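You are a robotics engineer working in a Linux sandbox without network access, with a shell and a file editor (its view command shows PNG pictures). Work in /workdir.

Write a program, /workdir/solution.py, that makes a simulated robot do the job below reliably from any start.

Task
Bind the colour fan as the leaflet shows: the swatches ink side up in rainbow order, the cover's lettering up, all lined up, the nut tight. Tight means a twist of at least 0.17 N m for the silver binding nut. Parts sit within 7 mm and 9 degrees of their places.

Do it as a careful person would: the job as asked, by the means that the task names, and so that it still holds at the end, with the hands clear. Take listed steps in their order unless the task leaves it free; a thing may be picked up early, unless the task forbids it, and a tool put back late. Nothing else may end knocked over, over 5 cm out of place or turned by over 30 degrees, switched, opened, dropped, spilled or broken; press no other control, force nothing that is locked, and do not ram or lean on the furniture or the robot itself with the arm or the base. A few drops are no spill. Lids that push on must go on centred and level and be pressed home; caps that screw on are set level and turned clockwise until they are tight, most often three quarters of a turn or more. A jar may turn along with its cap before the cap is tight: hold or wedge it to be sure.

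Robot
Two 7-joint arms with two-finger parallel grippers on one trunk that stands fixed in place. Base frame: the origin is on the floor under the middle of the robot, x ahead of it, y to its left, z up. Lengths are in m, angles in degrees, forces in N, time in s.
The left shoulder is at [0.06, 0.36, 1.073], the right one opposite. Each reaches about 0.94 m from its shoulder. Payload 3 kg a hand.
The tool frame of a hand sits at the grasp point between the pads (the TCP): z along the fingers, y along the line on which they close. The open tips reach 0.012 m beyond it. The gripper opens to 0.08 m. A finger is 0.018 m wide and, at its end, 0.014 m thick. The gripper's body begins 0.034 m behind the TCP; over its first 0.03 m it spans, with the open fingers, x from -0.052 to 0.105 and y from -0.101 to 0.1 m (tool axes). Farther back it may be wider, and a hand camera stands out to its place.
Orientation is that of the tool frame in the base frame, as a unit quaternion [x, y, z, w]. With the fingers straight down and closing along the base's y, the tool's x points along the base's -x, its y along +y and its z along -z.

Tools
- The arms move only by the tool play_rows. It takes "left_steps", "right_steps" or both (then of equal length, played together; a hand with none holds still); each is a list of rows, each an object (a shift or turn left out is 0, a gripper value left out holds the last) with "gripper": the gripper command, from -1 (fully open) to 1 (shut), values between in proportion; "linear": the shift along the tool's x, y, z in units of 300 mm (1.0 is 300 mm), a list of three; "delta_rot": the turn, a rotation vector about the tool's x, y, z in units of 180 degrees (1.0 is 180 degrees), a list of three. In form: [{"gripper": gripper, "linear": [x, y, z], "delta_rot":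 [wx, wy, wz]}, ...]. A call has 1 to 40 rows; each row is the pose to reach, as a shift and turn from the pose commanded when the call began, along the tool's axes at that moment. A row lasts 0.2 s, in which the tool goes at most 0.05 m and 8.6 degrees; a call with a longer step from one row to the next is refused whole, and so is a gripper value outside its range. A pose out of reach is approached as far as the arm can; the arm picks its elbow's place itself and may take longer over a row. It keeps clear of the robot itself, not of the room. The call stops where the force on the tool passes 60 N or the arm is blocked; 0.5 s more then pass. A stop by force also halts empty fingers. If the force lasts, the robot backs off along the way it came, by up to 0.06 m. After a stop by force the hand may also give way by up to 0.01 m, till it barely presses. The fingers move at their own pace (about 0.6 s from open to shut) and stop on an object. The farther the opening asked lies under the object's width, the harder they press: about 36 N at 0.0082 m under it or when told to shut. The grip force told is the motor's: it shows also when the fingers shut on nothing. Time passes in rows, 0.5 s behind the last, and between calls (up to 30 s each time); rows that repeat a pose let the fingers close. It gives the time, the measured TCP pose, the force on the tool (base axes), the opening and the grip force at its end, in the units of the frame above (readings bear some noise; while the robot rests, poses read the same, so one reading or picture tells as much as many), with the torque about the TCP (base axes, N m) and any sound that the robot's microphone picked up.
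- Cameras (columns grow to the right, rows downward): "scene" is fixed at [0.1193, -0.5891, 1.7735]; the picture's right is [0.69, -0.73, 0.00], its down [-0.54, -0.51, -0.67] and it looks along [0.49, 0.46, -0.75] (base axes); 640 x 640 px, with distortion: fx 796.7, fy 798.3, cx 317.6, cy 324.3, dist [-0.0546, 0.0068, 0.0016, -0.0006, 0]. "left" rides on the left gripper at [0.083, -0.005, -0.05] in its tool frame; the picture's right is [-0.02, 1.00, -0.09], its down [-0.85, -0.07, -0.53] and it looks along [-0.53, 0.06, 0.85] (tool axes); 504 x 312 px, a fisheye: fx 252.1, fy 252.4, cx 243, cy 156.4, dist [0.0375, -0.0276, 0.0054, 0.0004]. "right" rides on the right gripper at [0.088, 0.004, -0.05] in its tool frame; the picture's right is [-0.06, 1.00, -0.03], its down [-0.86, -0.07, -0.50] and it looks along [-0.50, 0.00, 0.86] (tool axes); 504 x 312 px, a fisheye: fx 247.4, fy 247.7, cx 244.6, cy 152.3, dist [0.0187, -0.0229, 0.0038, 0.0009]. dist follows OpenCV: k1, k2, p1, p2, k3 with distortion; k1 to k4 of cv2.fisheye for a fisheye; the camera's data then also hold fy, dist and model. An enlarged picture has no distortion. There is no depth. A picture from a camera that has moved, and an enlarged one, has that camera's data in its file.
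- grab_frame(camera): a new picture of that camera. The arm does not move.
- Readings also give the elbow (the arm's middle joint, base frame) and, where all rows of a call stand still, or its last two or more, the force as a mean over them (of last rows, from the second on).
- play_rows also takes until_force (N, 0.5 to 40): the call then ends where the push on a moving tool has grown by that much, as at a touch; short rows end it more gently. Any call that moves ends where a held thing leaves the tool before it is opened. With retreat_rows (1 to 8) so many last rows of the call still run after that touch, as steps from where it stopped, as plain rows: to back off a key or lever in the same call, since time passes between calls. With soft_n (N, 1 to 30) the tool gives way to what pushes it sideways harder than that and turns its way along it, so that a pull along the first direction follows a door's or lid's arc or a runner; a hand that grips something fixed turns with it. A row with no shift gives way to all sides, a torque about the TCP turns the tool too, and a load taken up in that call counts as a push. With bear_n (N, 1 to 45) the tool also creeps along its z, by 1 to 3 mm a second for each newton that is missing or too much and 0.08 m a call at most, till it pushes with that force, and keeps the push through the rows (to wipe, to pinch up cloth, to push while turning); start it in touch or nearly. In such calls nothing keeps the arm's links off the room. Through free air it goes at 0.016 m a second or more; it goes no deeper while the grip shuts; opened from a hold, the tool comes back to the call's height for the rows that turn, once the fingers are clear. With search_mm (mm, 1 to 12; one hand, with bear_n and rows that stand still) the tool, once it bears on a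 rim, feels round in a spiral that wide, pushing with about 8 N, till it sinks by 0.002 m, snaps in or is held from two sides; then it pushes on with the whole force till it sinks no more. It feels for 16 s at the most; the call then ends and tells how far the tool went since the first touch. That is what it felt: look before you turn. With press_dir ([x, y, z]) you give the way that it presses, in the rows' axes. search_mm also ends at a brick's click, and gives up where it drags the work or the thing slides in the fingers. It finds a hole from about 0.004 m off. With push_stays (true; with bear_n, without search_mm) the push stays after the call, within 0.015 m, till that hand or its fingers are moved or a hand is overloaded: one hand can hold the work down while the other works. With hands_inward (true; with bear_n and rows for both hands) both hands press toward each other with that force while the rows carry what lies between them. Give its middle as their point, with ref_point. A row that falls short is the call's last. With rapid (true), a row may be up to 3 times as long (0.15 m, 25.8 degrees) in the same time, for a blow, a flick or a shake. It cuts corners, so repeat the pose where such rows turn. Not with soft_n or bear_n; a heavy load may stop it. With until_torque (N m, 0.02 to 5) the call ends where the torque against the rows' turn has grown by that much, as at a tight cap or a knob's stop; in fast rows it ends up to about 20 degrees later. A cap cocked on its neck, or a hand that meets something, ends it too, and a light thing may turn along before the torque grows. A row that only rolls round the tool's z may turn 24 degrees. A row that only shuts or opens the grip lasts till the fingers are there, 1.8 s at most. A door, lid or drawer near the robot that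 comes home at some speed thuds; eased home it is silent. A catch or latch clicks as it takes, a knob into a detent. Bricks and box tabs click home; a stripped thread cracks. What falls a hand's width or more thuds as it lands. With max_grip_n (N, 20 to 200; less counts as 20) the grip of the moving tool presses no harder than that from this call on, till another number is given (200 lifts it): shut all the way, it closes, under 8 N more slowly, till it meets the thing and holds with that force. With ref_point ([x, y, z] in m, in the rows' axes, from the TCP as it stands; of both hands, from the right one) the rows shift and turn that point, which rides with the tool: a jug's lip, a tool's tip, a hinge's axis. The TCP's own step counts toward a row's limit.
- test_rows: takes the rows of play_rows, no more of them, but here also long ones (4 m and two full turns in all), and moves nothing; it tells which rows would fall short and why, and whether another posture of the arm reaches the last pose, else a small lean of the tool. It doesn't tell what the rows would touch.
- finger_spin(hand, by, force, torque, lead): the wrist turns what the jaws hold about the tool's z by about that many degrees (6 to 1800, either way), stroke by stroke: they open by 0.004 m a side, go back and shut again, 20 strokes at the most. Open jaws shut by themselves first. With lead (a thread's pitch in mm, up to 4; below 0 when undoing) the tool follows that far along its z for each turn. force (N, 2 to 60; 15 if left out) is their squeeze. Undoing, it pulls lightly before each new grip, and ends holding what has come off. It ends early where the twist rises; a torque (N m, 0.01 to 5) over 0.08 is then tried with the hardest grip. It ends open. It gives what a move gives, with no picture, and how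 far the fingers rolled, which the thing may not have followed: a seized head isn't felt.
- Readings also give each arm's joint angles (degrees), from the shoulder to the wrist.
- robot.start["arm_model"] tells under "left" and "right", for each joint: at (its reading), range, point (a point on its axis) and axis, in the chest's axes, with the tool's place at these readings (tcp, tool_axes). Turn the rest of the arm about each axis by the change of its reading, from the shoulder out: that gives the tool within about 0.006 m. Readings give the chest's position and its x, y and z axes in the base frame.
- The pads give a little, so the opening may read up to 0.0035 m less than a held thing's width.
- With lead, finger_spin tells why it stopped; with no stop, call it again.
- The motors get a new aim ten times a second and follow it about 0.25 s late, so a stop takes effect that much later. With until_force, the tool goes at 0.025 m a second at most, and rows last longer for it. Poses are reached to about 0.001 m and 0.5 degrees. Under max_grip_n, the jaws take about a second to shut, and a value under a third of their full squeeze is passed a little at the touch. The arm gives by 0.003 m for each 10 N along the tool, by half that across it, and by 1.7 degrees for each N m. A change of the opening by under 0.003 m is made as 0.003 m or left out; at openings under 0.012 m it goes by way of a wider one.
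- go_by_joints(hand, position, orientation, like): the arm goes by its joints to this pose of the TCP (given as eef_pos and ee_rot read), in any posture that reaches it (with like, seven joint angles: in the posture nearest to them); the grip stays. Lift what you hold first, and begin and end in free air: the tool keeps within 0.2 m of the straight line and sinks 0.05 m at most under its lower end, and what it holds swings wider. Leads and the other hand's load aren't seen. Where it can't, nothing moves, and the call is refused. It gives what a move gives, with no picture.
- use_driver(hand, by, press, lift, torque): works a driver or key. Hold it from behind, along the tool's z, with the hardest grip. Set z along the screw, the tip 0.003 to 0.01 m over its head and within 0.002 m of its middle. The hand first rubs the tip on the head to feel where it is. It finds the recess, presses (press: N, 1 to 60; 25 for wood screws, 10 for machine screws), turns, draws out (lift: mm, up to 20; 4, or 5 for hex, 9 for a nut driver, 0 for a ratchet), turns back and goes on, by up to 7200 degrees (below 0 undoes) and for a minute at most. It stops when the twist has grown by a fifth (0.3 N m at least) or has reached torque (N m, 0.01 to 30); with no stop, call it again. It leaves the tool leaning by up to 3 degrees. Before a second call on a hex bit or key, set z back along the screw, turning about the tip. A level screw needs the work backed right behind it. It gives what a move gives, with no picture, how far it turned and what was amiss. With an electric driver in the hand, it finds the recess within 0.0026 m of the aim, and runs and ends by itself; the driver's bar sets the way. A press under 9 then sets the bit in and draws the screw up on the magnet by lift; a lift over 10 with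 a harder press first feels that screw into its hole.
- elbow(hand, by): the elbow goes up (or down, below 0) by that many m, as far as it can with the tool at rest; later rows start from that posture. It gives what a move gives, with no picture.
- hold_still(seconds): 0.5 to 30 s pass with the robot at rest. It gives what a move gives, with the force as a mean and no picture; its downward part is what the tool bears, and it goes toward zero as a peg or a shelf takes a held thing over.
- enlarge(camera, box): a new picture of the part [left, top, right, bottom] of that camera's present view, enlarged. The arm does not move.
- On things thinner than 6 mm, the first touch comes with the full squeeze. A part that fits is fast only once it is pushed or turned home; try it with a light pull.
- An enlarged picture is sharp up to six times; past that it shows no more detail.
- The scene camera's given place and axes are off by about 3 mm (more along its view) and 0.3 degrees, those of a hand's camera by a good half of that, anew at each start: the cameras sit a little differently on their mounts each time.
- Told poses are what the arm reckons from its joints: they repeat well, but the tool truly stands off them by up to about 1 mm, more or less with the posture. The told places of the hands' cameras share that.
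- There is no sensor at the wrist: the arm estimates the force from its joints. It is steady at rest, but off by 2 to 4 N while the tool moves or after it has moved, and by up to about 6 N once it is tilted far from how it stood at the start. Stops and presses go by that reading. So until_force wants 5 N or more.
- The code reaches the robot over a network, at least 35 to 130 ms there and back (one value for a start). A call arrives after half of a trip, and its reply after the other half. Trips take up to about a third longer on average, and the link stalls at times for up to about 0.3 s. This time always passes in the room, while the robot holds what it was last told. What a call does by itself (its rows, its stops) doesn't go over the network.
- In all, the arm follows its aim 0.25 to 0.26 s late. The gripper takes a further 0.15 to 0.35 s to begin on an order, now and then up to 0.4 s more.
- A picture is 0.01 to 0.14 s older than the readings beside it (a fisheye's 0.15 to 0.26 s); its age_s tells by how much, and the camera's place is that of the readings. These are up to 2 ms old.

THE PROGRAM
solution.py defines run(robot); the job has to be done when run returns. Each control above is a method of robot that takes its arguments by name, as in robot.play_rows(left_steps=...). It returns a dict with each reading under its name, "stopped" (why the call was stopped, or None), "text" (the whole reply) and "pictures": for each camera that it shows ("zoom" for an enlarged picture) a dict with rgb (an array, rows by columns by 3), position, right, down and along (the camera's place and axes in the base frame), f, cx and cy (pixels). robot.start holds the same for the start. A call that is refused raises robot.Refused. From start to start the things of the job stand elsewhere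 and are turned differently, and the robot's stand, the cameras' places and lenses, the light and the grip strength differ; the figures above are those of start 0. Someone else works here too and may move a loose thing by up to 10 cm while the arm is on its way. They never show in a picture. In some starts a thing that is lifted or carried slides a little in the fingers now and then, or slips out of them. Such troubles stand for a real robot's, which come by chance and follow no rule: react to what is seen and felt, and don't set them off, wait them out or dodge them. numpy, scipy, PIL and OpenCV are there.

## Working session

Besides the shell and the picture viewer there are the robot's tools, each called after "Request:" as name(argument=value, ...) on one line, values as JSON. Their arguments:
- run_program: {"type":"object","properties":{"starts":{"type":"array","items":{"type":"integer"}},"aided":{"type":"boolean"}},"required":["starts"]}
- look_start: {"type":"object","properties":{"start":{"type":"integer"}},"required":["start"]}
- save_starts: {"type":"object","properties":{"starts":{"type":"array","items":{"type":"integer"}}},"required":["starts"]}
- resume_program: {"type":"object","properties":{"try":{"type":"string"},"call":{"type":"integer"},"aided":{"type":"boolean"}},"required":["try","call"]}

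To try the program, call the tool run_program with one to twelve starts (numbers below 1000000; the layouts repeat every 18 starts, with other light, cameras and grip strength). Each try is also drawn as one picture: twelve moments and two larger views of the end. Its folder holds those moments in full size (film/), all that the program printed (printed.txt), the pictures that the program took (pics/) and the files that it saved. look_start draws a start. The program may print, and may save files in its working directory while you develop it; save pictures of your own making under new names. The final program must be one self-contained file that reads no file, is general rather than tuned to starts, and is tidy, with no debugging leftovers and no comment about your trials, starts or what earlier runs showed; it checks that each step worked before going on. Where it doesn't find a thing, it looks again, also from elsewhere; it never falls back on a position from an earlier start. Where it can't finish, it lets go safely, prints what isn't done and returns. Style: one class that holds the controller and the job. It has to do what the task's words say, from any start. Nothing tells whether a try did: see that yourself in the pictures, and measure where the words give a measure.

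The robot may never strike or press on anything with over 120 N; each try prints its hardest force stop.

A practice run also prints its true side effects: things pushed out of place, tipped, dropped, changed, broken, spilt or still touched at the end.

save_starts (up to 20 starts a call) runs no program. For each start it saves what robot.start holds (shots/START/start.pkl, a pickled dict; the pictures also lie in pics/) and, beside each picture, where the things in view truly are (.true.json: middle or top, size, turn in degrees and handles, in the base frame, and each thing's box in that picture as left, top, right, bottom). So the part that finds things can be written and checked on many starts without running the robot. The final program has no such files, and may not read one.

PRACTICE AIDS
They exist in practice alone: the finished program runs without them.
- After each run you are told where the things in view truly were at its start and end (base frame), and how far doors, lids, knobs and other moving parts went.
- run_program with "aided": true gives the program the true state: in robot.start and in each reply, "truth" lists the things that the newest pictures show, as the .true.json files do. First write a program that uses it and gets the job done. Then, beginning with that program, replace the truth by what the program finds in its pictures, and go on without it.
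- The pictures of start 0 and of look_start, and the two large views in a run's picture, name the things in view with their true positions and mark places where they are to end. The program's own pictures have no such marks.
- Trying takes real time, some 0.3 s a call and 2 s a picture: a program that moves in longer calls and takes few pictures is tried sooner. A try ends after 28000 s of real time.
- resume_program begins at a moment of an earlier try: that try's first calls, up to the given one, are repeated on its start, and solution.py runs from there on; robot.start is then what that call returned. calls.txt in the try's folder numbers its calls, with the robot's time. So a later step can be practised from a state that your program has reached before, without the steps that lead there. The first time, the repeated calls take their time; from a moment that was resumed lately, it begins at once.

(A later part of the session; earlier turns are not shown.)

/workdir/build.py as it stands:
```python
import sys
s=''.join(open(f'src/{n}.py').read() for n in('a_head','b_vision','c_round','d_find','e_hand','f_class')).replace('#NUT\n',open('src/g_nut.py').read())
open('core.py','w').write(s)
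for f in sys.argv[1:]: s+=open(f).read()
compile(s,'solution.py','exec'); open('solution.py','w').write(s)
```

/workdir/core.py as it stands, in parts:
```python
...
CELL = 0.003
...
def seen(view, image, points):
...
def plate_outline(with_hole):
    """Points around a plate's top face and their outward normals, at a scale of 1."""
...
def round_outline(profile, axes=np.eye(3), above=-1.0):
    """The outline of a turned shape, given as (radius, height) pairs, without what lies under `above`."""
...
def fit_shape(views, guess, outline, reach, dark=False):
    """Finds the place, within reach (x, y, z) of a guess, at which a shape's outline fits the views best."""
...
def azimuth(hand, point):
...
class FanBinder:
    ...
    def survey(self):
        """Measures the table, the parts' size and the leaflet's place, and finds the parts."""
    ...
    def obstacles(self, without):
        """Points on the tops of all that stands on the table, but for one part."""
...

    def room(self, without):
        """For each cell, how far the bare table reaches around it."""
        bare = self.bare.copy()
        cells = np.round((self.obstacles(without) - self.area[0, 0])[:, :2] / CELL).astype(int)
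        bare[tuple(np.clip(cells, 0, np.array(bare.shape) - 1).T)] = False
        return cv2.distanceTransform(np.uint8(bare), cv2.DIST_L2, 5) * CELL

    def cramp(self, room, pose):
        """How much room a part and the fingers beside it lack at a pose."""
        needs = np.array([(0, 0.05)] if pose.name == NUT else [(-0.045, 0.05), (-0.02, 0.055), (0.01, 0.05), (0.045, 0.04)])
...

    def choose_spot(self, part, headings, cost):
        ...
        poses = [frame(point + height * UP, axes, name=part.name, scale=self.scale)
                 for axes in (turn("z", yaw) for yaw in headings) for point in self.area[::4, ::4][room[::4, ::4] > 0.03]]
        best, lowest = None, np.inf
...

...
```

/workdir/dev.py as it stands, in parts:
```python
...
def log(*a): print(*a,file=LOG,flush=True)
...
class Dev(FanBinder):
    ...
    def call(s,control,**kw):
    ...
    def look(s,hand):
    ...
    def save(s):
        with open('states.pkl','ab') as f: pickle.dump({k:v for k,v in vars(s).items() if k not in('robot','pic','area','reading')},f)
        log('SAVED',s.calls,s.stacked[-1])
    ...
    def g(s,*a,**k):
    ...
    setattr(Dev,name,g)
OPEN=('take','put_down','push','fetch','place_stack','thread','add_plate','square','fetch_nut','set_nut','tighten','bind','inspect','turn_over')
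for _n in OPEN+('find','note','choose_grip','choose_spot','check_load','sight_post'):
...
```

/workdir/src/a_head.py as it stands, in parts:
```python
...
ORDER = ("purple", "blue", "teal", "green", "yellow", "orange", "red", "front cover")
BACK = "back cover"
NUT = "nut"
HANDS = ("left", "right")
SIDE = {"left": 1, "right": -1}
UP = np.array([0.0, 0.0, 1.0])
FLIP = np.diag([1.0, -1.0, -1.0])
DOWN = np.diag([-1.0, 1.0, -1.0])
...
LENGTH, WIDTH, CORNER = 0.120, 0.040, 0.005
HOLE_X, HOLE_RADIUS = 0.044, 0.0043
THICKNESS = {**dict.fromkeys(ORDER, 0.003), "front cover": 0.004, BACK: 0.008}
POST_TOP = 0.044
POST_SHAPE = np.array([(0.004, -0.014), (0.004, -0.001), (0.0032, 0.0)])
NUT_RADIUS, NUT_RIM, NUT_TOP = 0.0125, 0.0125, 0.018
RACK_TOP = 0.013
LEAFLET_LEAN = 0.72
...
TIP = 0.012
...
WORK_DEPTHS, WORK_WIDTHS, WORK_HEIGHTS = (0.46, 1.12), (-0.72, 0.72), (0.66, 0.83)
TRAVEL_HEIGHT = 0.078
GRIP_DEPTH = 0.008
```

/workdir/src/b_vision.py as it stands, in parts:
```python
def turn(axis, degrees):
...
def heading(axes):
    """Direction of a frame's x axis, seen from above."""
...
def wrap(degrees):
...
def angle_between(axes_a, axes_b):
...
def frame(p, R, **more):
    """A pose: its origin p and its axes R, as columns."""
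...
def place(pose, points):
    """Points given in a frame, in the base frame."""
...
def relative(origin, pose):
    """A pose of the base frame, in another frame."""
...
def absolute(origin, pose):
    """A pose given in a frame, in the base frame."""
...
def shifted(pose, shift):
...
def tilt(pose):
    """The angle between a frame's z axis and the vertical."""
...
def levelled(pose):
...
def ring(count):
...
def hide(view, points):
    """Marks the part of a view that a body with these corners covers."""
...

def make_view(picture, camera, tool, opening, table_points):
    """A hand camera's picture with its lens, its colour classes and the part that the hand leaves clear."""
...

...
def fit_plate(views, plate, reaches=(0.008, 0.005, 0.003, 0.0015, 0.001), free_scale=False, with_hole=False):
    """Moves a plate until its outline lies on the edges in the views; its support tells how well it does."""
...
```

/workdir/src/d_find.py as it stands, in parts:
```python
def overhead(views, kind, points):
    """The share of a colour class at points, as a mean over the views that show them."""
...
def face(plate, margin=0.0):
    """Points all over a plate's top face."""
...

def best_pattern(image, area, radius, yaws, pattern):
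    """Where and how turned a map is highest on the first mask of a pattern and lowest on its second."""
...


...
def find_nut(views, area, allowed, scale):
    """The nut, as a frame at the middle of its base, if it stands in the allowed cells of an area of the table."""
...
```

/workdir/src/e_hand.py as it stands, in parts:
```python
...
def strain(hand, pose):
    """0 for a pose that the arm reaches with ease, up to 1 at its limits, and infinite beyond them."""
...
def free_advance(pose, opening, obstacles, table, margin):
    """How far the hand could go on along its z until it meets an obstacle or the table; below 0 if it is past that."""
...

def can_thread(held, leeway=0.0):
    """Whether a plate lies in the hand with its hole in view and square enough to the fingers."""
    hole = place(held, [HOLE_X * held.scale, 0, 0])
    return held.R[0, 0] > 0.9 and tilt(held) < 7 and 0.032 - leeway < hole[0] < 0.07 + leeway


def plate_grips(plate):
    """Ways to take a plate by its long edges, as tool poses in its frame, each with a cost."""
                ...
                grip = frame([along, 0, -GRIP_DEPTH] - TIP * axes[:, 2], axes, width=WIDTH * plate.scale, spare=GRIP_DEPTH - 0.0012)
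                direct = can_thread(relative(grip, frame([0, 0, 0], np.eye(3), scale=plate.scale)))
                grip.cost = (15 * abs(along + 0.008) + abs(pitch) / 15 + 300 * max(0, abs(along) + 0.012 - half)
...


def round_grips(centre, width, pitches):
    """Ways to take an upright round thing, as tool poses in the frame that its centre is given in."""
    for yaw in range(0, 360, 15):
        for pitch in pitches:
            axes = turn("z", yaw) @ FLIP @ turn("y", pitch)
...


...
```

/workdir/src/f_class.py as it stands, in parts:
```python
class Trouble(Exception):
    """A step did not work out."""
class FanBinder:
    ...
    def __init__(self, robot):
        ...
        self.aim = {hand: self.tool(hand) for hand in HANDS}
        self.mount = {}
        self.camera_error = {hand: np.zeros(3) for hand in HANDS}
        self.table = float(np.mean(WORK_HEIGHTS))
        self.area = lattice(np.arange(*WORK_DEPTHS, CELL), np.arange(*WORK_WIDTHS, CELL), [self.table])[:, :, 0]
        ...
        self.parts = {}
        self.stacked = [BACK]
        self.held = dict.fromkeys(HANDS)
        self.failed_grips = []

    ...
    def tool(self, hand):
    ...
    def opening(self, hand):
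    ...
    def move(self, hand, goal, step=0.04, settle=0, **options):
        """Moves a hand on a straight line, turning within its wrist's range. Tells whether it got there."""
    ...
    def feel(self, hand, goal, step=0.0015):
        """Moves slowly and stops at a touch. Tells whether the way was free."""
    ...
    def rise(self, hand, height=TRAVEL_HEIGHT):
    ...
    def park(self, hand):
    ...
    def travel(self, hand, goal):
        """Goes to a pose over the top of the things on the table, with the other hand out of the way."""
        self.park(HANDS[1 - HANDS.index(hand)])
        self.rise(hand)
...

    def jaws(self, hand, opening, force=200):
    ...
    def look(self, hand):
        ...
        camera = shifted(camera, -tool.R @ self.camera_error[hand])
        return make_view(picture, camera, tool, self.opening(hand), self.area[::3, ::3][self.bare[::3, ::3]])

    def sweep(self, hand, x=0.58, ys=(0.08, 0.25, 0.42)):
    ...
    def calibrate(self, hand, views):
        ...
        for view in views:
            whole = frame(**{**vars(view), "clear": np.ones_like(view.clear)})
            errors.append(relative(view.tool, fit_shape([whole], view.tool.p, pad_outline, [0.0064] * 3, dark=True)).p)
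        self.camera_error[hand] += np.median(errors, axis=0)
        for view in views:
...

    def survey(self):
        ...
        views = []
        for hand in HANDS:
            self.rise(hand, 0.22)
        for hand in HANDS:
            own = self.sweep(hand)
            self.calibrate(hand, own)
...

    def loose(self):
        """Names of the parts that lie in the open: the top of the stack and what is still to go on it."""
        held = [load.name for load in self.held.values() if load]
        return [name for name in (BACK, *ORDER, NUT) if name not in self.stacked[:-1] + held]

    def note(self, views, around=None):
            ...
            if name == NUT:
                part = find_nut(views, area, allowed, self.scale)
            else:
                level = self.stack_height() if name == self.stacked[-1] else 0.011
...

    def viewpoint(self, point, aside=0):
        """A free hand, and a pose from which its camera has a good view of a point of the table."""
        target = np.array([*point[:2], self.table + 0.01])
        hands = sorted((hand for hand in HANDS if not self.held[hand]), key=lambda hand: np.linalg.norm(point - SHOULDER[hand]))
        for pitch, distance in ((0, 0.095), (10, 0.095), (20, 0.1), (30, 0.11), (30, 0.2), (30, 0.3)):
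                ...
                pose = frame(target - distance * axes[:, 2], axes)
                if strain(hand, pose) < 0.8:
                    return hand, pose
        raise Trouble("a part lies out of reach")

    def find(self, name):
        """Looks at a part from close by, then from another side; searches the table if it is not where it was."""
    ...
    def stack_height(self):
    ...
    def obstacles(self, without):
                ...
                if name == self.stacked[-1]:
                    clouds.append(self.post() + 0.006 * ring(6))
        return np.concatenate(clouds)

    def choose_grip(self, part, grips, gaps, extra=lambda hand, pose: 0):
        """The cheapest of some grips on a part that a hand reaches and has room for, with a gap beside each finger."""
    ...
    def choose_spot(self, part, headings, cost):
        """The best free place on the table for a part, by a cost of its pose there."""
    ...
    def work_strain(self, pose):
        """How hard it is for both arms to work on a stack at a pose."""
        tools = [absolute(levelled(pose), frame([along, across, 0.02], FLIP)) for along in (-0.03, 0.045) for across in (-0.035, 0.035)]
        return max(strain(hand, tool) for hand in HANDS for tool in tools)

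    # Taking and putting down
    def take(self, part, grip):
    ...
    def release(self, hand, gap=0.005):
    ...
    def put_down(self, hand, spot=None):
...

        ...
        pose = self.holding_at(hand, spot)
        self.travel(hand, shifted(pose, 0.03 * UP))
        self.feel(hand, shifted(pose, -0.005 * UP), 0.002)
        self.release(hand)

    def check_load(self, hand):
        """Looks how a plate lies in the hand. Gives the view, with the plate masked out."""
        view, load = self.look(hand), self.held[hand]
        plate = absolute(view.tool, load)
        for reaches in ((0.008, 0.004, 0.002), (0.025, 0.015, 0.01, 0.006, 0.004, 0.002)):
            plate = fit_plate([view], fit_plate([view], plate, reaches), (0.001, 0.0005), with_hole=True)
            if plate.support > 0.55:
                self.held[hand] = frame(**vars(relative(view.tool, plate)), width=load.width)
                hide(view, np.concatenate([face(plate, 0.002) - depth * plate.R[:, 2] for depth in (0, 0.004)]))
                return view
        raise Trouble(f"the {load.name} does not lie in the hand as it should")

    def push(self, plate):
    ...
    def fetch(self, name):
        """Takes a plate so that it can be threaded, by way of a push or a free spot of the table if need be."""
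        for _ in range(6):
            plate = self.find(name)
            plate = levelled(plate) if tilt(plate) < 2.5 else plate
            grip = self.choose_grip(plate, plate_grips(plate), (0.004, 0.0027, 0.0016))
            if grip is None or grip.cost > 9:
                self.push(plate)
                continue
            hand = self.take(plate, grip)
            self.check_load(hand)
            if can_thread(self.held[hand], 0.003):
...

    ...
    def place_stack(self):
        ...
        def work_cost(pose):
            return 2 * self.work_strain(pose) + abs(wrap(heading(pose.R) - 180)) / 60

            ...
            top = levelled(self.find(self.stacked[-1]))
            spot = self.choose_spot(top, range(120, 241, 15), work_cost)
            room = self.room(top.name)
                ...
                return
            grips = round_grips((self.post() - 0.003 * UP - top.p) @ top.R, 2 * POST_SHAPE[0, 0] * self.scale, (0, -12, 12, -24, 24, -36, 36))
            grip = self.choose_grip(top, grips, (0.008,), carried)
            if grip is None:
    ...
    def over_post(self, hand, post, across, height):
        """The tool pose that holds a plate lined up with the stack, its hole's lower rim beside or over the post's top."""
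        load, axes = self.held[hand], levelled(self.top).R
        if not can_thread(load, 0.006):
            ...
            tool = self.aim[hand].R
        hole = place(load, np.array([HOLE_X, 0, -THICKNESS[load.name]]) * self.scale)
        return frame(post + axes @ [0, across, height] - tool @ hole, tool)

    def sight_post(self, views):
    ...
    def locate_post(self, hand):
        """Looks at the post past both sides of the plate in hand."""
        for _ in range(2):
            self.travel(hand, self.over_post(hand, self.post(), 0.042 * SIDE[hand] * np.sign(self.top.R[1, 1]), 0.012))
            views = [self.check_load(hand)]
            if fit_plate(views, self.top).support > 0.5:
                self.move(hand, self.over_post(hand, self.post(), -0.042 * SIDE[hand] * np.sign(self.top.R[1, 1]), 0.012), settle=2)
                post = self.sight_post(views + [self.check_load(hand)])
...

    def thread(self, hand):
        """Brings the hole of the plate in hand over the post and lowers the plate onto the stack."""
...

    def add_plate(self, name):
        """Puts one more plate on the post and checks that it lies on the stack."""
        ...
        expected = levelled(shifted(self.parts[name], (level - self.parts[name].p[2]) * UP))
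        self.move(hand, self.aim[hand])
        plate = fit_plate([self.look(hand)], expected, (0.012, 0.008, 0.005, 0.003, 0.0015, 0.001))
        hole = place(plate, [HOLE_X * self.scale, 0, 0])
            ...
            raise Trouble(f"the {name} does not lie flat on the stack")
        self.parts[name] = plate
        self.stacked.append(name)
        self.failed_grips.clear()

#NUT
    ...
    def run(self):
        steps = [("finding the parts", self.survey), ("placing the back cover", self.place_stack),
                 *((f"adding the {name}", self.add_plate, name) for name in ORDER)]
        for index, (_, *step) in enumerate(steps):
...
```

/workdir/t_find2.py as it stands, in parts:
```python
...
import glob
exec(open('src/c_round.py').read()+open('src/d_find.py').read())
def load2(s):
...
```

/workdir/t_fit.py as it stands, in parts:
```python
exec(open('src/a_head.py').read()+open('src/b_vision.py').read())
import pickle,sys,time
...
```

View /workdir/view/m.png

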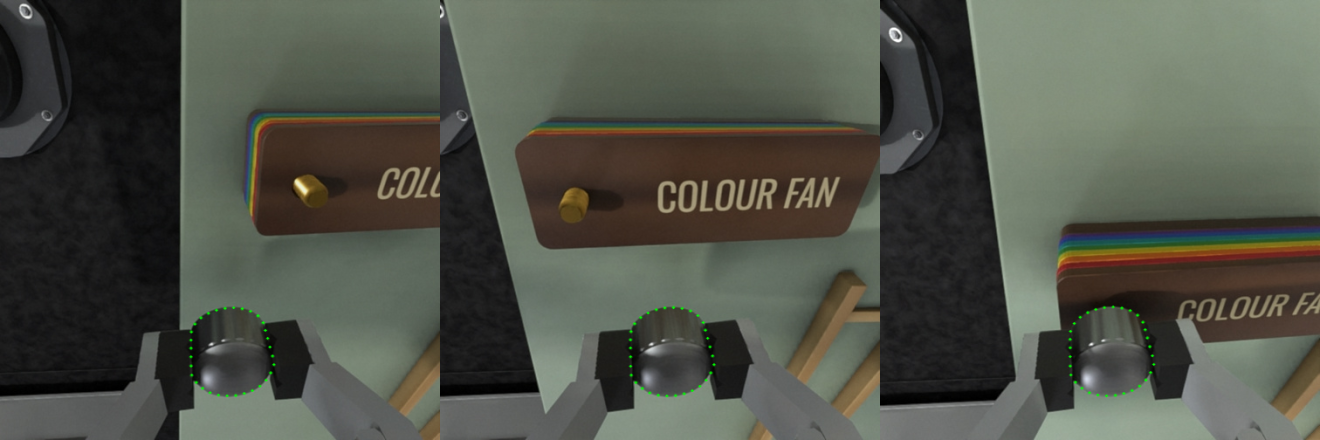

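```bash
cd /workdir && cp -r src src_v1 && python3 - <<'EOF'
import re
def sub(path,old,new,cnt=1):
    s=open(path).read(); assert s.count(old)>=1,(path,old); assert cnt!=1 or s.count(old)==1,(path,old,s.count(old)); open(path,'w').write(s.replace(old,new))
A,E,F='src/a_head.py','src/e_hand.py','src/f_class.py'
sub(A,'POST_TOP = 0.044\n','FAN_HEIGHT = sum(THICKNESS.values())\nPOST_TOP = 0.0443\n')
sub(A,'RACK_TOP =','NUT_SHAPE = np.array([(NUT_RADIUS, 0), (NUT_RADIUS, NUT_RIM), (0.0105, 0.0148), (0.006, 0.0172), (0.001, NUT_TOP)])\nTHREAD_START = 0.040\nRACK_TOP =')
sub(A,'TRAVEL_HEIGHT = 0.078\nGRIP_DEPTH = 0.008\n','TRAVEL_HEIGHT = 0.09\nGRIP_DEPTH = 0.008\n\n# The turning hand swings this many degrees each way beside the holding one. The twists are in N m.\nHALF_STROKE = 35\nSNUG_TWIST, FINAL_TWIST = 0.3, 0.5\n\n\n')
sub(A,'SIDE = {','OTHER = {"left": "right", "right": "left"}\nSIDE = {')
sub(E,'''def can_thread(held, leeway=0.0):
    """Whether a plate lies in the hand with its hole in view and square enough to the fingers."""
    hole = place(held, [HOLE_X * held.scale, 0, 0])
    return held.R[0, 0] > 0.9 and tilt(held) < 7 and 0.032 - leeway < hole[0] < 0.07 + leeway
''','''def mouth(part):
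    """The middle of the lower rim of a part's hole."""
    return part.p if part.name == NUT else place(part, np.array([HOLE_X, 0, -THICKNESS[part.name]]) * part.scale)


def can_thread(held, leeway=0.0):
    """Whether a part lies square enough in the hand, and a plate with its hole in view."""
    in_view = held.R[0, 0] > 0.9 and 0.032 - leeway < mouth(held)[0] < 0.07 + leeway
    return tilt(held) < 7 and (in_view or held.name == NUT)
''')
sub(E,'can_thread(relative(grip, frame([0, 0, 0], np.eye(3), scale=plate.scale)))','can_thread(relative(absolute(plate, grip), plate))')
sub(F,'self.park(HANDS[1 - HANDS.index(hand)])','self.park(OTHER[hand])')
sub(F,'        self.stacked = [BACK]\n','        self.stacked = [BACK]\n        self.nut_on = False\n')
sub(F,'''        held = [load.name for load in self.held.values() if load]
        return [name for name in (BACK, *ORDER, NUT) if name not in self.stacked[:-1] + held]
''','''        gone = self.stacked[:-1] + [load.name for load in self.held.values() if load] + [NUT] * self.nut_on
        return [name for name in (BACK, *ORDER, NUT) if name not in gone]
''')
sub(F,'''                part = find_nut(views, area, allowed, self.scale)
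''','''                elsewhere = around is not None and NUT in self.parts and np.linalg.norm(self.parts[NUT].p - around) > 0.06
                part = None if elsewhere else find_nut(views, area, allowed, self.scale)
''')
sub(F,'''                if strain(hand, pose) < 0.8:
''','''                if strain(hand, pose) < 0.8 and free_advance(pose, 0.08, self.leaflet, self.table, 0.01) > 0.01:
''')
sub(F,'''        target = np.array([*point[:2], self.table + 0.01])
''','''        target = np.array([*point[:2], np.clip(point[2], self.table + 0.01, self.table + 0.035)])
''')
sub(F,'''                    clouds.append(self.post() + 0.006 * ring(6))
''','''                    clouds.append(self.post() + (disc + 0.014 * UP if self.nut_on else 0.006 * ring(6)))
''')
sub(F,'''        """How hard it is for both arms to work on a stack at a pose."""
        tools = [absolute(levelled(pose), frame([along, across, 0.02], FLIP)) for along in (-0.03, 0.045) for across in (-0.035, 0.035)]
        return max(strain(hand, tool) for hand in HANDS for tool in tools)
''','''        """How hard it is for both arms to work on a stack at a pose; to get at it together they need it crosswise."""
        tools = [self.on_fan(pose, [along, across, 0.055], FLIP) for along, across in ((-0.01, -0.04), (-0.01, 0.04), (0.045, 0))]
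        holder, hold = self.tail_grip(pose)
        crosswise = np.degrees(np.arcsin(min(1.0, abs(pose.R[1, 0]))))
        return max(strain(holder, hold), (70 - crosswise) / 20, *(strain(hand, tool) for hand in HANDS for tool in tools))

    def on_fan(self, top, point, axes):
        """A pose given in the frame that lies on the table under a stack's top plate."""
        return absolute(levelled(frame([*top.p[:2], self.table], top.R)), frame(point, axes))

    def tail_grip(self, top):
        """The hand that holds the fan by its free end while the nut is turned, and its pose, leaning away from the nut."""
        pose = self.on_fan(top, [0.009 - LENGTH * self.scale / 2, 0, 0.0165], DOWN @ turn("y", -20))
        return "left" if top.R[1, 0] < 0 else "right", pose
''')
sub(F,'''        self.travel(hand, shifted(pose, 0.03 * UP))
        self.feel(hand, shifted(pose, -0.005 * UP), 0.002)
''','''        self.travel(hand, shifted(pose, 0.045 * UP))
        self.feel(hand, shifted(pose, -0.005 * UP), 0.003)
''')
sub(F,'''        """Looks how a plate lies in the hand. Gives the view, with the plate masked out."""
        view, load = self.look(hand), self.held[hand]
        plate = absolute(view.tool, load)
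        for reaches in ((0.008, 0.004, 0.002), (0.025, 0.015, 0.01, 0.006, 0.004, 0.002)):
            plate = fit_plate([view], fit_plate([view], plate, reaches), (0.001, 0.0005), with_hole=True)
            if plate.support > 0.55:
                self.held[hand] = frame(**vars(relative(view.tool, plate)), width=load.width)
                hide(view, np.concatenate([face(plate, 0.002) - depth * plate.R[:, 2] for depth in (0, 0.004)]))
                return view
        raise Trouble(f"the {load.name} does not lie in the hand as it should")
''','''        """Looks how a part lies in the hand. Gives the view, with the part masked out."""
        view, load = self.look(hand), self.held[hand]
        part = (fit_held_nut if load.name == NUT else fit_held_plate)(view, absolute(view.tool, load))
        if part is None:
            raise Trouble(f"the {load.name} does not lie in the hand as it should")
        self.held[hand] = frame(**{**vars(relative(view.tool, part)), "width": load.width})
        return view
''')
sub(F,'''        """Takes a plate so that it can be threaded, by way of a push or a free spot of the table if need be."""
        for _ in range(6):
            plate = self.find(name)
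            plate = levelled(plate) if tilt(plate) < 2.5 else plate
            grip = self.choose_grip(plate, plate_grips(plate), (0.004, 0.0027, 0.0016))
            if grip is None or grip.cost > 9:
                self.push(plate)
                continue
            hand = self.take(plate, grip)
''','''        """Takes a part so that it can go on the post, by way of a push or a free spot of the table if need be."""
        for _ in range(6):
            part = self.find(name)
            part = levelled(part) if tilt(part) < 2.5 else part
            if name == NUT:
                grip = self.choose_grip(part, round_grips(0.0115 * UP, 2 * NUT_RADIUS * self.scale), (0.008, 0.004))
                if grip is None:
                    raise Trouble("the fingers cannot get at the nut")
            else:
                grip = self.choose_grip(part, plate_grips(part), (0.004, 0.0027, 0.0016))
                if grip is None or grip.cost > 9:
                    self.push(part)
                    continue
            hand = self.take(part, grip)
''')
sub(E,'def round_grips(centre, width, pitches):','def round_grips(centre, width):')
sub(E,'        for pitch in pitches:','        for pitch in (0, -12, 12, -24, 24, -36, 36):')
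sub(F,'''            grips = round_grips((self.post() - 0.003 * UP - top.p) @ top.R, 2 * POST_SHAPE[0, 0] * self.scale, (0, -12, 12, -24, 24, -36, 36))
''','''            height = max(POST_TOP * self.scale - self.stack_height() - 0.003, 0.012)
            grips = round_grips(np.array([HOLE_X * self.scale, 0, height]), 2 * POST_SHAPE[0, 0] * self.scale)
''')
sub(F,'return 2 * self.work_strain(pose) + abs(wrap(heading(pose.R) - 180)) / 60','return 4 * self.work_strain(pose)')
sub(F,'self.choose_spot(top, range(120, 241, 15), work_cost)','self.choose_spot(top, (105, 112, 119, -105, -112, -119), work_cost)')
sub(F,'''        """The tool pose that holds a plate lined up with the stack, its hole's lower rim beside or over the post's top."""
''','''        """The tool pose that holds a part lined up with the stack, its hole's lower rim beside or over the post's top."""
''')
sub(F,'''        hole = place(load, np.array([HOLE_X, 0, -THICKNESS[load.name]]) * self.scale)
        return frame(post + axes @ [0, across, height] - tool @ hole, tool)
''','''        back = 0.05 if across and load.name == NUT else 0.0
        return frame(post + axes @ [-back, across, height] - tool @ mouth(load), tool)
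''')
sub(F,'"""Looks at the post past both sides of the plate in hand."""','"""Looks at the post past both sides of the part in hand."""')
sub(F,'''self.post(), 0.042 * SIDE[hand] * np.sign(self.top.R[1, 1]), 0.012))''','''self.post(), across, 0.012))''')
sub(F,'''self.post(), -0.042 * SIDE[hand] * np.sign(self.top.R[1, 1]), 0.012)''','''self.post(), -across, 0.012)''')
sub(F,'''        for _ in range(2):
            self.travel(hand, self.over_post''','''        for _ in range(2):
            across = np.copysign(0.042, (self.aim[hand].p - self.top.p) @ self.top.R[:, 1])
            self.travel(hand, self.over_post''')
s=open(F).read(); a=s.index('    def thread(self'); b=s.index('    def add_plate')
s=s[:a]+'''    def aim_at_post(self, hand):
        """Brings the hole of the part in hand just over the post. Gives the post's top."""
        post, lag = self.locate_post(hand), np.zeros(3)
        self.move(hand, self.over_post(hand, post, 0, 0.012))
        for _ in range(4):
            self.move(hand, shifted(self.over_post(hand, post, 0, 0.007), lag), 0.006)
            self.move(hand, shifted(self.over_post(hand, post, 0, 0.0018), lag), 0.002, settle=1)
            miss = post - mouth(absolute(self.check_load(hand).tool, self.held[hand]))
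            if np.linalg.norm(miss[:2]) < 0.0004:
                break
            lag = (self.aim[hand].p - self.over_post(hand, post, 0, 0).p + 0.85 * miss) * [1, 1, 0]
        return post

    def thread(self, hand):
        """Lowers the plate in hand over the post and onto the stack."""
        for _ in range(5):
            post = self.aim_at_post(hand)
            free = self.feel(hand, shifted(self.aim[hand], -0.009 * UP), 0.001)
            plate = absolute(self.check_load(hand).tool, self.held[hand])
            if free and place(plate, [HOLE_X * self.scale, 0, 0])[2] < post[2] - 0.001:
                drop = plate.p[2] - self.table - self.stack_height() - THICKNESS[plate.name] * self.scale
                self.feel(hand, shifted(self.aim[hand], -drop * UP), 0.002)
                return
            self.move(hand, shifted(self.aim[hand], 0.018 * UP), 0.003)
        raise Trouble("the hole did not go over the post")

'''+s[b:]
open(F,'w').write(s)
sub(F,'        self.move(hand, self.aim[hand])\n','')
sub(F,'''        self.parts[name] = plate
        self.stacked.append(name)
        self.failed_grips.clear()
''','''        below = self.top
        self.parts[name] = plate
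        self.stacked.append(name)
        self.failed_grips.clear()
        if abs(wrap(heading(plate.R) - heading(below.R))) > 6:
            self.parts[name] = frame(**{**vars(plate), "p": [*below.p[:2], level], "R": below.R})
            self.square()
''')
sub(F,'''        for hand in HANDS:
            self.rise(hand)
        for hand in HANDS:
            if self.held''','''        for hand, height in zip(sorted(HANDS, key=lambda hand: -self.aim[hand].p[2]), (0.14, TRAVEL_HEIGHT)):
            if not self.held[hand] and self.reading[f"{hand}_grasp_force"] > 5 and self.opening(hand) > 0.004:
                self.jaws(hand, self.opening(hand) + 0.014)
            self.rise(hand, height)
        for hand in HANDS:
            if self.held''')
sub(F,'''self.add_plate, name) for name in ORDER)]''','''self.add_plate, name) for name in ORDER),
                 ("binding the fan with the nut", self.bind)]''')
sub(F,'''            whole = frame(**{**vars(view), "clear": np.ones_like(view.clear)})
            errors.append(relative(view.tool, fit_shape([whole], view.tool.p, pad_outline, [0.0064] * 3, dark=True)).p)
''','''            pads = fit_shape([unmasked(view)], view.tool.p, pad_outline, [0.0064] * 3, dark=True)
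            errors.append(relative(view.tool, pads).p)
''')
sub('src/b_vision.py','def make_view(','''def unmasked(view):
    return frame(**{**vars(view), "clear": np.ones_like(view.clear)})


def make_view(''')
open('src/d_find.py','a').write('''

def fit_held_plate(view, plate):
    """The pose of a plate in the fingers, or None. It is then masked out of the view."""
    for reaches in ((0.008, 0.004, 0.002), (0.025, 0.015, 0.01, 0.006, 0.004, 0.002)):
        plate = fit_plate([view], fit_plate([view], plate, reaches), (0.001, 0.0005), with_hole=True)
        if plate.support > 0.55:
            hide(view, np.concatenate([face(plate, 0.002) - depth * plate.R[:, 2] for depth in (0, 0.004)]))
            return plate
    return None


def fit_held_nut(view, nut):
    """The pose of the nut in the fingers, or None. It keeps its depth in them unless it has clearly slid."""
    outline = round_outline(NUT_SHAPE * nut.scale, nut.R)
    kept, slid = (fit_shape([unmasked(view)], nut.p, outline, reach) for reach in ((0.003, 0.003, 0), [0.0072] * 3))
    best = slid if slid.support > kept.support + 0.07 else kept
    axes = nut.R @ turn("z", heading(nut.R.T @ view.tool.R))
    hide(view, outline(view, best.p)[0])
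    return frame(best.p, axes, name=NUT, scale=nut.scale, support=best.support) if best.support > 0.25 else None
''')
open('src/g_nut.py','w').write('''    def pinch(self, hand, pose):
        """Shuts the open fingers on the sides of the stack."""
        self.feel(hand, pose, 0.004)
        if self.tool(hand).p[2] > pose.p[2] + 0.004 or abs(self.jaws(hand, 0.025) - WIDTH * self.scale) > 0.004:
            raise Trouble("the plates could not be lined up")

    def line_up(self, hand, pose):
        """Pinches a tall stack at its top, and any stack at its foot, where the hand keeps hold of it."""
        self.jaws(hand, 0.076)
        self.travel(hand, shifted(pose, (self.stack_height() + 0.005) * UP))
        if self.stack_height() > 0.02:
            self.pinch(hand, shifted(pose, (self.stack_height() - 0.019) * UP))
            self.jaws(hand, 0.076)
        self.pinch(hand, pose)

    def square(self):
        """Lines the plates up, taking hold as near to the post as it can, where they stand out least."""
        stack = frame(**vars(self.on_fan(self.top, [0, 0, 0], np.eye(3))), name="stack")
        grips = [frame([along, 0, TIP + 0.0025], axes, width=0.068, spare=0.001, cost=40 * (0.01 - along))
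                 for along in np.arange(-0.04, 0.011, 0.01) for axes in (FLIP, DOWN)]
        grip = self.choose_grip(stack, grips, (0.004,))
        if grip is None:
            raise Trouble("there is no room beside the stack")
        self.line_up(grip.hand, absolute(stack, grip))
        self.let_go()

    # Binding

    def seat(self, hand):
        """Sets the nut in hand on the post, feeling for the thread if it does not sink onto it at once."""
        def proud():
            return absolute(self.tool(hand), self.held[hand]).p[2] - self.table - THREAD_START * self.scale

        for _ in range(4):
            self.aim_at_post(hand)
            self.feel(hand, shifted(self.aim[hand], -0.012 * UP), 0.001)
            self.move(hand, shifted(self.aim[hand], -0.002 * UP), settle=2, until_force=12)
            if proud() > 0.0015:
                self.move(hand, self.aim[hand], settle=1, bear_n=8, search_mm=4)
            if abs(proud()) < 0.0033:
                return
            self.move(hand, shifted(self.aim[hand], 0.02 * UP), 0.004, until_force=12)
        raise Trouble("the nut did not go onto the post")

    def nut_gap(self, view):
        """How far over the front cover a view shows the nut on the post, or None if it is not there."""
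        outline = round_outline(NUT_SHAPE * self.scale)
        hole = place(self.top, [HOLE_X * self.scale, 0, 0])
        nut = fit_shape([view], hole + 0.004 * UP, outline, (0.0008, 0.0008, 0.008))
        dome = overhead([view], "pale", nut.p + (NUT_RIM * UP + 0.006 * ring(12)) * self.scale).mean()
        self.nut_on = bool(nut.support > 0.2 and dome > 0.2)
        return float(nut.p[2] - hole[2]) if self.nut_on else None

    def inspect(self):
        """Finds the stack. Gives the gap under the nut, or None if the nut is not on the post."""
        self.find(self.top.name)
        return self.nut_gap(self.last_view)

    def roll(self, hand, degrees, step=23.5, **options):
        """Turns a hand about its own axis, clockwise as seen from above. Tells whether a twist stopped it."""
        count = max(1, int(np.ceil(abs(degrees) / step)))
        rows = [{"delta_rot": [0, 0, float(degrees) * k / count / 180]} for k in range(1, count + 1)]
        stopped = self.call("play_rows", **{f"{hand}_steps": rows}, **options)["stopped"]
        self.aim[hand] = self.tool(hand)
        if stopped and "torque" not in stopped:
            raise Trouble(f"the {hand} hand was held up")
        return bool(stopped)

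    def screw(self, hand, middle, twist, step, strokes):
        """Turns the nut stroke by stroke until it resists with a twist at the very start of a stroke."""
        for _ in range(strokes):
            self.roll(hand, wrap(heading(self.aim[hand].R) - heading(middle.R)) - HALF_STROKE)
            if abs(self.jaws(hand, 0.012) - 2 * NUT_RADIUS * self.scale) > 0.004:
                raise Trouble("the fingers missed the nut")
            start = self.tool(hand)
            resisted = self.roll(hand, 2 * HALF_STROKE, step, until_torque=twist)
            self.jaws(hand, 2 * NUT_RADIUS * self.scale + 0.009)
            if resisted and angle_between(start.R, self.tool(hand).R) < 20:
                return
        raise Trouble("the nut does not get tight")

    def tighten(self, twist, step, strokes):
        """One hand lines the fan up and holds it while the other turns the nut."""
        holder, hold = self.tail_grip(self.top)
        hand = OTHER[holder]
        self.line_up(holder, hold)
        middle = self.on_fan(self.top, [HOLE_X * self.scale, 0, FAN_HEIGHT * self.scale + TIP + 0.004], FLIP)
        self.jaws(hand, 2 * NUT_RADIUS * self.scale + 0.018)
        self.move(hand, shifted(middle, 0.05 * UP), settle=1)
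        view = self.look(hand)
        top = at_level(view, fit_plate([view], self.top), self.table + self.stack_height())
        if top.support > 0.4:
            middle.p[:2] = place(top, [HOLE_X * self.scale, 0, 0])[:2]
        self.move(hand, shifted(middle, 0.03 * UP), 0.01)
        if not self.feel(hand, middle, 0.004):
            raise Trouble("the fingers did not get beside the nut")
        self.screw(hand, middle, twist, step, strokes)
        self.let_go()

    def bind(self):
        """Puts the nut on, runs it down and tightens it on the lined-up plates."""
        gap = self.inspect()
        if self.work_strain(self.top) > 1:
            self.place_stack()
        self.square()
        if gap is None:
            hand = self.fetch(NUT)
            self.seat(hand)
            self.release(hand)
        for twist, step, strokes in ((SNUG_TWIST, 14, 48), (FINAL_TWIST, 4, 6)):
            if self.inspect() is None:
                raise Trouble("the nut is not on the post")
            self.tighten(twist, step, strokes)
        gap = self.inspect()
        if gap is None or gap > 0.0035:
            raise Trouble("the nut does not sit on the cover")

''')
sub(F,'''        return make_view(picture, camera, tool, self.opening(hand), self.area[::3, ::3][self.bare[::3, ::3]])
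''','''        self.last_view = make_view(picture, camera, tool, self.opening(hand), self.area[::3, ::3][self.bare[::3, ::3]])
        return self.last_view
''')
sub(F,'        self.mount = {}\n','        self.mount = {}\n        self.last_view = None\n')
sub('src/d_find.py','def best_pattern(','''def at_level(view, part, height):
    """A part, moved along the line of sight to a known height."""
    return shifted(part, (part.p - view.p) * (height - part.p[2]) / (part.p[2] - view.p[2]))


def best_pattern(''')
sub('src/g_nut.py','''        return self.nut_gap(self.last_view)
''','''        self.parts[self.top.name] = at_level(self.last_view, self.top, self.table + self.stack_height())
        return self.nut_gap(self.last_view)
''')
sub('dev.py',"('robot','pic','area','reading')","('robot','pic','area','reading','last_view')")
sub('dev.py',"'square','fetch_nut','set_nut','tighten','bind','inspect','turn_over')","'square','seat','tighten','bind','inspect','turn_over','screw')")
EOF
cat > ed.py <<'EOF'
def sub(path,old,new):
    s=open(path).read(); assert s.count(old)==1,(path,old,s.count(old)); open(path,'w').write(s.replace(old,new))
def between(path,a,b,new):
    s=open(path).read(); i=s.index(a); j=s.index(b,i+1); open(path,'w').write(s[:i]+new+s[j:])
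A,B,C,D,E,F,G=('src/'+n+'.py' for n in('a_head','b_vision','c_round','d_find','e_hand','f_class','g_nut'))
EOF
python3 build.py dev.py && sed -n 1,25p t_fit.py | cut -c1-220
```

```text
exec(open('src/a_head.py').read()+open('src/b_vision.py').read())
import pickle,sys,time
_mv=make_view
def make_view(pic,tool,opening,tp,load=None): return _mv(pic,frame(pic['position'],np.stack([pic[k] for k in ('right','down','along')],1)),tool,opening,tp)
from mont import mont
def load(s):
    D=pickle.load(open(f'data/{s}.pkl','rb')); T={}
    for t in D['truth']: T[t['name'].replace('fan ','').replace(' swatch','').replace('silver binding ','')]=t
    D['T']=T; D['z']=T[BACK]['foot_top_z'][0]; D['s']=T[BACK]['size'][0]/0.12
    tp=lattice(np.arange(.64,.84,.008),np.arange(-.5,.5,.008),[D['z']]).reshape(-1,3)
    D['sv']=[make_view(c,frame(*p),0.08,tp) for h,p,c in D['survey']]
    D['cv']=[(n.replace('fan ','').replace(' swatch','').replace('silver binding ',''),h,make_view(c,frame(*p),0.08,tp)) for h,p,c,n in D['close']]
    return D
def truth(D,n):
    t=D['T'][n]; p=np.array(t['centre']); p[2]=D['z']+0.006 if n==BACK else p[2]+0.0015
    return frame(p,turn('z',t['yaw']+180),name=n,scale=D['s'])
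def draw(v,pl,im=None):
    if im is None: im=np.ascontiguousarray(v.rgb.astype(np.uint8)[:,:,::-1])
    o,_=plate_outline(True)
    for u in project(v,place(pl,o*pl.scale)):
        if abs(u).max()<3000: cv2.circle(im,(int(round(u[0])),int(round(u[1]))),0,(255,255,255))
    return im
if __name__=='__main__':
    ims=[];lab=[]
    for s in map(int,sys.argv[1:]):
```

```bash
cd /workdir && cat > t_plan.py <<'EOF'
import pickle,sys,time
from core import *
from mont import mont
class Off(FanBinder):
    def __init__(s,n):
        s.D=pickle.load(open(f'data/{n}.pkl','rb'))
        st={f'{h}_{k}':v for h in HANDS for k,v in (('eef_pos',[0.4,0.5*SIDE[h],1]),('ee_rot',[0,1,0,0]))}
        super().__init__(SimpleNamespace(start=st))
    def rise(s,*a): pass
    def calibrate(s,*a): pass
    def sweep(s,hand,*a):
        return [make_view(c,frame(c['position'],np.stack([c[k] for k in ('right','down','along')],1)),frame(*p),0.08,s.area[::3,::3][s.bare[::3,::3]]) for h,p,c in s.D['survey'] if h==hand]
if __name__=='__main__':
  ims=[]
  for n in range(108,126):
    s=Off(n); s.survey(); top=levelled(s.top); t=time.process_time()
    spot=s.choose_spot(top,(105,112,119,-105,-112,-119),lambda p:4*s.work_strain(p)); room=s.room(BACK)
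    print(n%18,np.round(top.p[:2],2),round(heading(top.R)),'->',np.round(spot.p[:2],3),round(heading(spot.R)),'strain %.2f cramp %.3f t %.1f'%(s.work_strain(spot),s.cramp(room,spot),time.process_time()-t),[k for k in (BACK,*ORDER,NUT) if k not in s.parts])
EOF
python3 t_plan.py
```

```text
0 [ 0.61 -0.25] -147 -> [ 0.592 -0.132] 105 strain 0.00 cramp 0.000 t 0.5 []
1 [ 0.6  -0.11] 116 -> [ 0.592 -0.132] 105 strain 0.00 cramp 0.000 t 0.3 []
2 [ 0.81 -0.01] 117 -> [ 0.604 -0.12 ] 105 strain 0.00 cramp 0.000 t 0.7 []
3 [0.87 0.01] -112 -> [ 0.664 -0.048] 112 strain 0.10 cramp 0.000 t 1.6 []
4 [0.62 0.21] 54 -> [0.58  0.144] -105 strain 0.00 cramp 0.000 t 0.5 []
5 [ 0.6  -0.08] 96 -> [ 0.616 -0.108] 105 strain 0.05 cramp 0.000 t 0.5 []
6 [ 0.72 -0.15] 144 -> [ 0.616 -0.108] 105 strain 0.05 cramp 0.000 t 0.7 []
7 [0.76 0.08] -97 -> [ 0.556 -0.156] 105 strain 0.00 cramp 0.000 t 0.7 []
8 [0.64 0.2 ] 145 -> [0.616 0.108] -105 strain 0.05 cramp 0.000 t 0.7 []
9 [0.68 0.27] 104 -> [0.628 0.096] -105 strain 0.09 cramp 0.000 t 1.2 []
10 [0.75 0.01] 149 -> [ 0.604 -0.12 ] 105 strain 0.00 cramp 0.000 t 1.0 []
11 [0.62 0.06] 87 -> [0.64  0.072] -112 strain 0.10 cramp 0.000 t 0.3 []
12 [ 0.63 -0.17] -130 -> [ 0.592 -0.132] 105 strain 0.00 cramp 0.000 t 0.4 []
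13 [0.76 0.02] -139 -> [0.676 0.012] 112 strain 0.10 cramp 0.000 t 0.8 []
14 [0.73 0.2 ] 20 -> [0.652 0.06 ] -112 strain 0.10 cramp 0.000 t 0.8 []
15 [0.68 0.28] 97 -> [0.676 0.   ] 112 strain 0.10 cramp 0.022 t 3.7 []
16 [ 0.77 -0.09] -118 -> [ 0.688 -0.012] 112 strain 0.10 cramp 0.000 t 0.7 []
17 [ 0.73 -0.07] 81 -> [0.688 0.   ] -112 strain 0.10 cramp 0.000 t 0.6 []
```

```bash
cd /workdir && cat > t2.py <<'EOF'
from t_plan import *
ims=[]
for n in (123,121,124,125):
    s=Off(n); s.survey(); vs=s.sweep('left')+s.sweep('right')
    im=sum(seen(v,v.rgb*v.clear[...,None],s.area+0.005*UP) for v in vs)/np.maximum(sum(seen(v,v.clear,s.area+0.005*UP) for v in vs),.5)[...,None]
    im=np.ascontiguousarray(im[...,::-1].astype(np.uint8)); room=s.room(BACK); im[(room>0)&(room<0.004)]=(255,255,255)
    spot=s.choose_spot(levelled(s.top),(105,112,119,-105,-112,-119),lambda p:4*s.work_strain(p))
    for c in ((place(spot,plate_outline(True)[0]*s.scale)-s.area[0,0])[:,:2]/CELL).round().astype(int): im[c[0],c[1]]=(0,0,255)
    ims.append(cv2.resize(im[:190][::-1,::-1],None,fx=1.4,fy=1.4))
cv2.imwrite('view/m.png',np.vstack([np.hstack(ims[:2]),np.hstack(ims[2:])]))
EOF
python3 t2.py
```

```text
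(no output)
```

View /workdir/view/m.png

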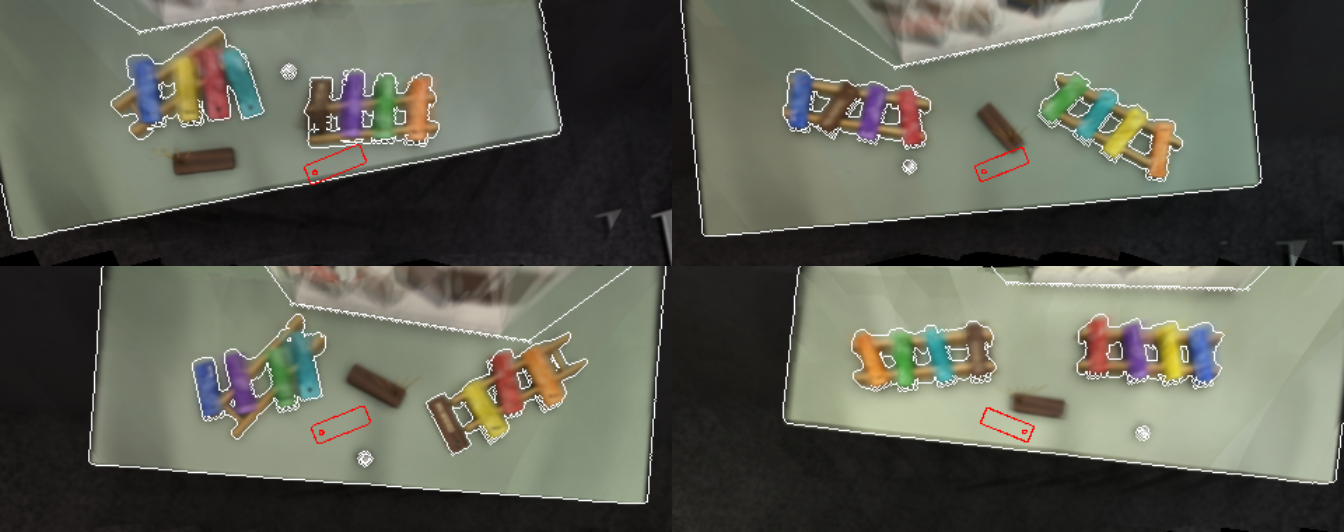

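```bash
cd /workdir && python3 - <<'EOF'
from ed import *
between(F,'    def room(self','    def cramp','''    def room(self, without):
        """For each cell, how much room there is around it. The table's edge may be nearer than an obstacle."""
        free = np.ones(self.bare.shape, np.uint8)
        cells = np.round((self.obstacles(without) - self.area[0, 0])[:, :2] / CELL).astype(int)
        free[tuple(np.clip(cells, 0, np.array(free.shape) - 1).T)] = 0
        to_obstacle, to_edge = (cv2.distanceTransform(mask, cv2.DIST_L2, 5) * CELL for mask in (free, np.uint8(self.bare)))
        return np.minimum(to_obstacle, np.interp(to_edge, [0, 0.034, 0.08], [-0.03, 0.051, 0.056])).astype(np.float32)

''')
sub(F,'(105, 112, 119, -105, -112, -119)','(104, 110, 116, -104, -110, -116)')
sub(F,'self.area[::4, ::4][room[::4, ::4] > 0.03]','self.area[::3, ::3][room[::3, ::3] > 0.035]')
EOF
python3 build.py dev.py; sed -i 's/(105,112,119,-105,-112,-119)/(104,110,116,-104,-110,-116)/' t_plan.py t2.py; python3 t_plan.py; cat > t3.py <<'EOF'
from t_plan import *
s=Off(123); s.survey(); room=s.room(BACK); res=[]
for h in range(-180,180,6):
  for x in np.arange(.6,.76,.009):
    for y in np.arange(-.1,.25,.009):
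        p=frame([x,y,s.table+.008],turn('z',h),name=BACK,scale=s.scale); c=s.cramp(room,p)
        if c<0.02: res.append((round(150*c+4*s.work_strain(p),2),round(c,3),round(s.work_strain(p),2),h,round(x,3),round(y,3)))
for r in sorted(res)[:6]: print(*r)
EOF
python3 t3.py
```

```text
0 [ 0.61 -0.25] -147 -> [ 0.586 -0.144] 110 strain 0.00 cramp 0.000 t 0.8 []
1 [ 0.6  -0.11] 116 -> [ 0.586 -0.117] 110 strain 0.00 cramp 0.000 t 0.5 []
2 [ 0.81 -0.01] 117 -> [0.658 0.036] -110 strain 0.00 cramp 0.000 t 1.0 []
3 [0.87 0.01] -112 -> [ 0.658 -0.027] 110 strain 0.00 cramp 0.000 t 1.3 []
4 [0.62 0.21] 54 -> [0.595 0.135] -110 strain 0.00 cramp 0.000 t 0.8 []
5 [ 0.6  -0.08] 96 -> [ 0.604 -0.081] 110 strain 0.00 cramp 0.000 t 0.5 []
6 [ 0.72 -0.15] 144 -> [ 0.631 -0.09 ] 110 strain 0.00 cramp 0.000 t 0.9 []
7 [0.76 0.08] -97 -> [ 0.55 -0.18] 110 strain 0.00 cramp 0.000 t 1.5 []
8 [0.64 0.2 ] 145 -> [0.622 0.099] -110 strain 0.00 cramp 0.000 t 0.8 []
9 [0.68 0.27] 104 -> [0.64  0.081] -110 strain 0.00 cramp 0.000 t 1.4 []
10 [0.75 0.01] 149 -> [0.685 0.009] -110 strain 0.00 cramp 0.000 t 0.8 []
11 [0.62 0.06] 87 -> [0.64  0.072] -110 strain 0.00 cramp 0.000 t 0.5 []
12 [ 0.63 -0.17] -130 -> [ 0.604 -0.126] 110 strain 0.00 cramp 0.000 t 0.7 []
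13 [0.76 0.02] -139 -> [0.676 0.018] -110 strain 0.00 cramp 0.000 t 0.9 []
14 [0.73 0.2 ] 20 -> [0.649 0.063] -110 strain 0.00 cramp 0.000 t 1.2 []
15 [0.68 0.28] 97 -> [ 0.676 -0.009] 110 strain 0.02 cramp 0.019 t 6.2 []
16 [ 0.77 -0.09] -118 -> [ 0.685 -0.009] 110 strain 0.00 cramp 0.000 t 0.9 []
17 [ 0.73 -0.07] 81 -> [ 0.685 -0.009] 110 strain 0.00 cramp 0.001 t 1.0 []
3.73 0.016 0.35 108 0.672 0.008
3.92 0.018 0.29 108 0.672 -0.001
4.1 0.002 0.93 -96 0.672 0.08
4.18 0.017 0.41 108 0.672 0.017
4.51 0.004 0.98 -96 0.672 0.071
4.55 0.018 0.46 108 0.672 0.026
```

```bash
cd /workdir && cat > x9.py <<'EOF'
def run(robot):
    s=Dev(robot); s.table=0.74
    log([(j['range']) for j in robot.start['arm_model']['left']['joints']] if 'joints' in robot.start['arm_model']['left'] else robot.start['arm_model']['left'])
    for hand,sg in (('right',-1),('left',1)):
        s.rise(hand,0.25); s.rise(OTHER[hand],0.25); s.park(OTHER[hand])
        for x,y in ((0.62,0.08),(0.70,0.08),(0.72,0.11),(0.62,-0.1),(0.56,-0.2)):
            p=np.array([x,-sg*y,0.81])
            for tw in (140,150,160,168,176):
                yaw=azimuth(hand,p)-45*SIDE[hand]+sg*tw; g=frame(p,turn('z',yaw)@DOWN)
                try: s.move(hand,g)
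                except Trouble: pass
                t=s.tool(hand); log('R',hand,x,y,tw,'yaw %.0f err %.1f mm %.1f deg'%(yaw,1e3*np.linalg.norm(t.p-p),angle_between(t.R,g.R)),s.reading[hand+'_joint angles'],'%.2f'%strain(hand,frame(p,DOWN)))
EOF
python3 build.py dev.py x9.py
```

```text
(no output)
```

Request:
run_program(starts=[15], aided=true)

```text
start 15: the program ran to its end; ended at 68 s after 54 calls; force stops 0; side effects: none; picture: runs/025_start15/film.png
truly, at the start (base frame, m): fan back cover middle [0.682, 0.282, 0.765], turned -84.0 degrees; purple swatch middle [0.791, -0.034, 0.756], turned -3.0 degrees; blue swatch middle [0.82, 0.395, 0.756], turned 7.0 degrees; teal swatch middle [0.84, 0.197, 0.75], turned 17.0 degrees; green swatch middle [0.788, -0.104, 0.756], turned -3.0 degrees; yellow swatch middle [0.824, 0.314, 0.756], turned 6.0 degrees; orange swatch middle [0.784, -0.173, 0.756], turned -3.0 degrees; red swatch middle [0.837, 0.257, 0.753], turned 6.0 degrees; fan front cover middle [0.795, 0.035, 0.756], turned -3.0 degrees; silver binding nut middle [0.874, 0.102, 0.751], turned -68.0 degrees; drying rack middle [0.769, -0.076, 0.748], turned -84.0 degrees; drying rack middle [0.845, 0.336, 0.748], turned -55.0 degrees
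truly, at the end (base frame, m): fan back cover middle [0.682, 0.282, 0.765], turned -84.0 degrees; purple swatch middle [0.791, -0.034, 0.756], turned -3.0 degrees; blue swatch middle [0.82, 0.395, 0.756], turned 7.0 degrees; teal swatch middle [0.84, 0.197, 0.75], turned 17.0 degrees; green swatch middle [0.788, -0.104, 0.756], turned -3.0 degrees; yellow swatch middle [0.824, 0.314, 0.756], turned 6.0 degrees; orange swatch middle [0.784, -0.173, 0.756], turned -3.0 degrees; red swatch middle [0.837, 0.257, 0.753], turned 6.0 degrees; fan front cover middle [0.795, 0.035, 0.756], turned -3.0 degrees; silver binding nut middle [0.874, 0.102, 0.751], turned -68.0 degrees; drying rack middle [0.845, 0.336, 0.748], turned -55.0 degrees; drying rack middle [0.769, -0.076, 0.748], turned -84.0 degrees
```

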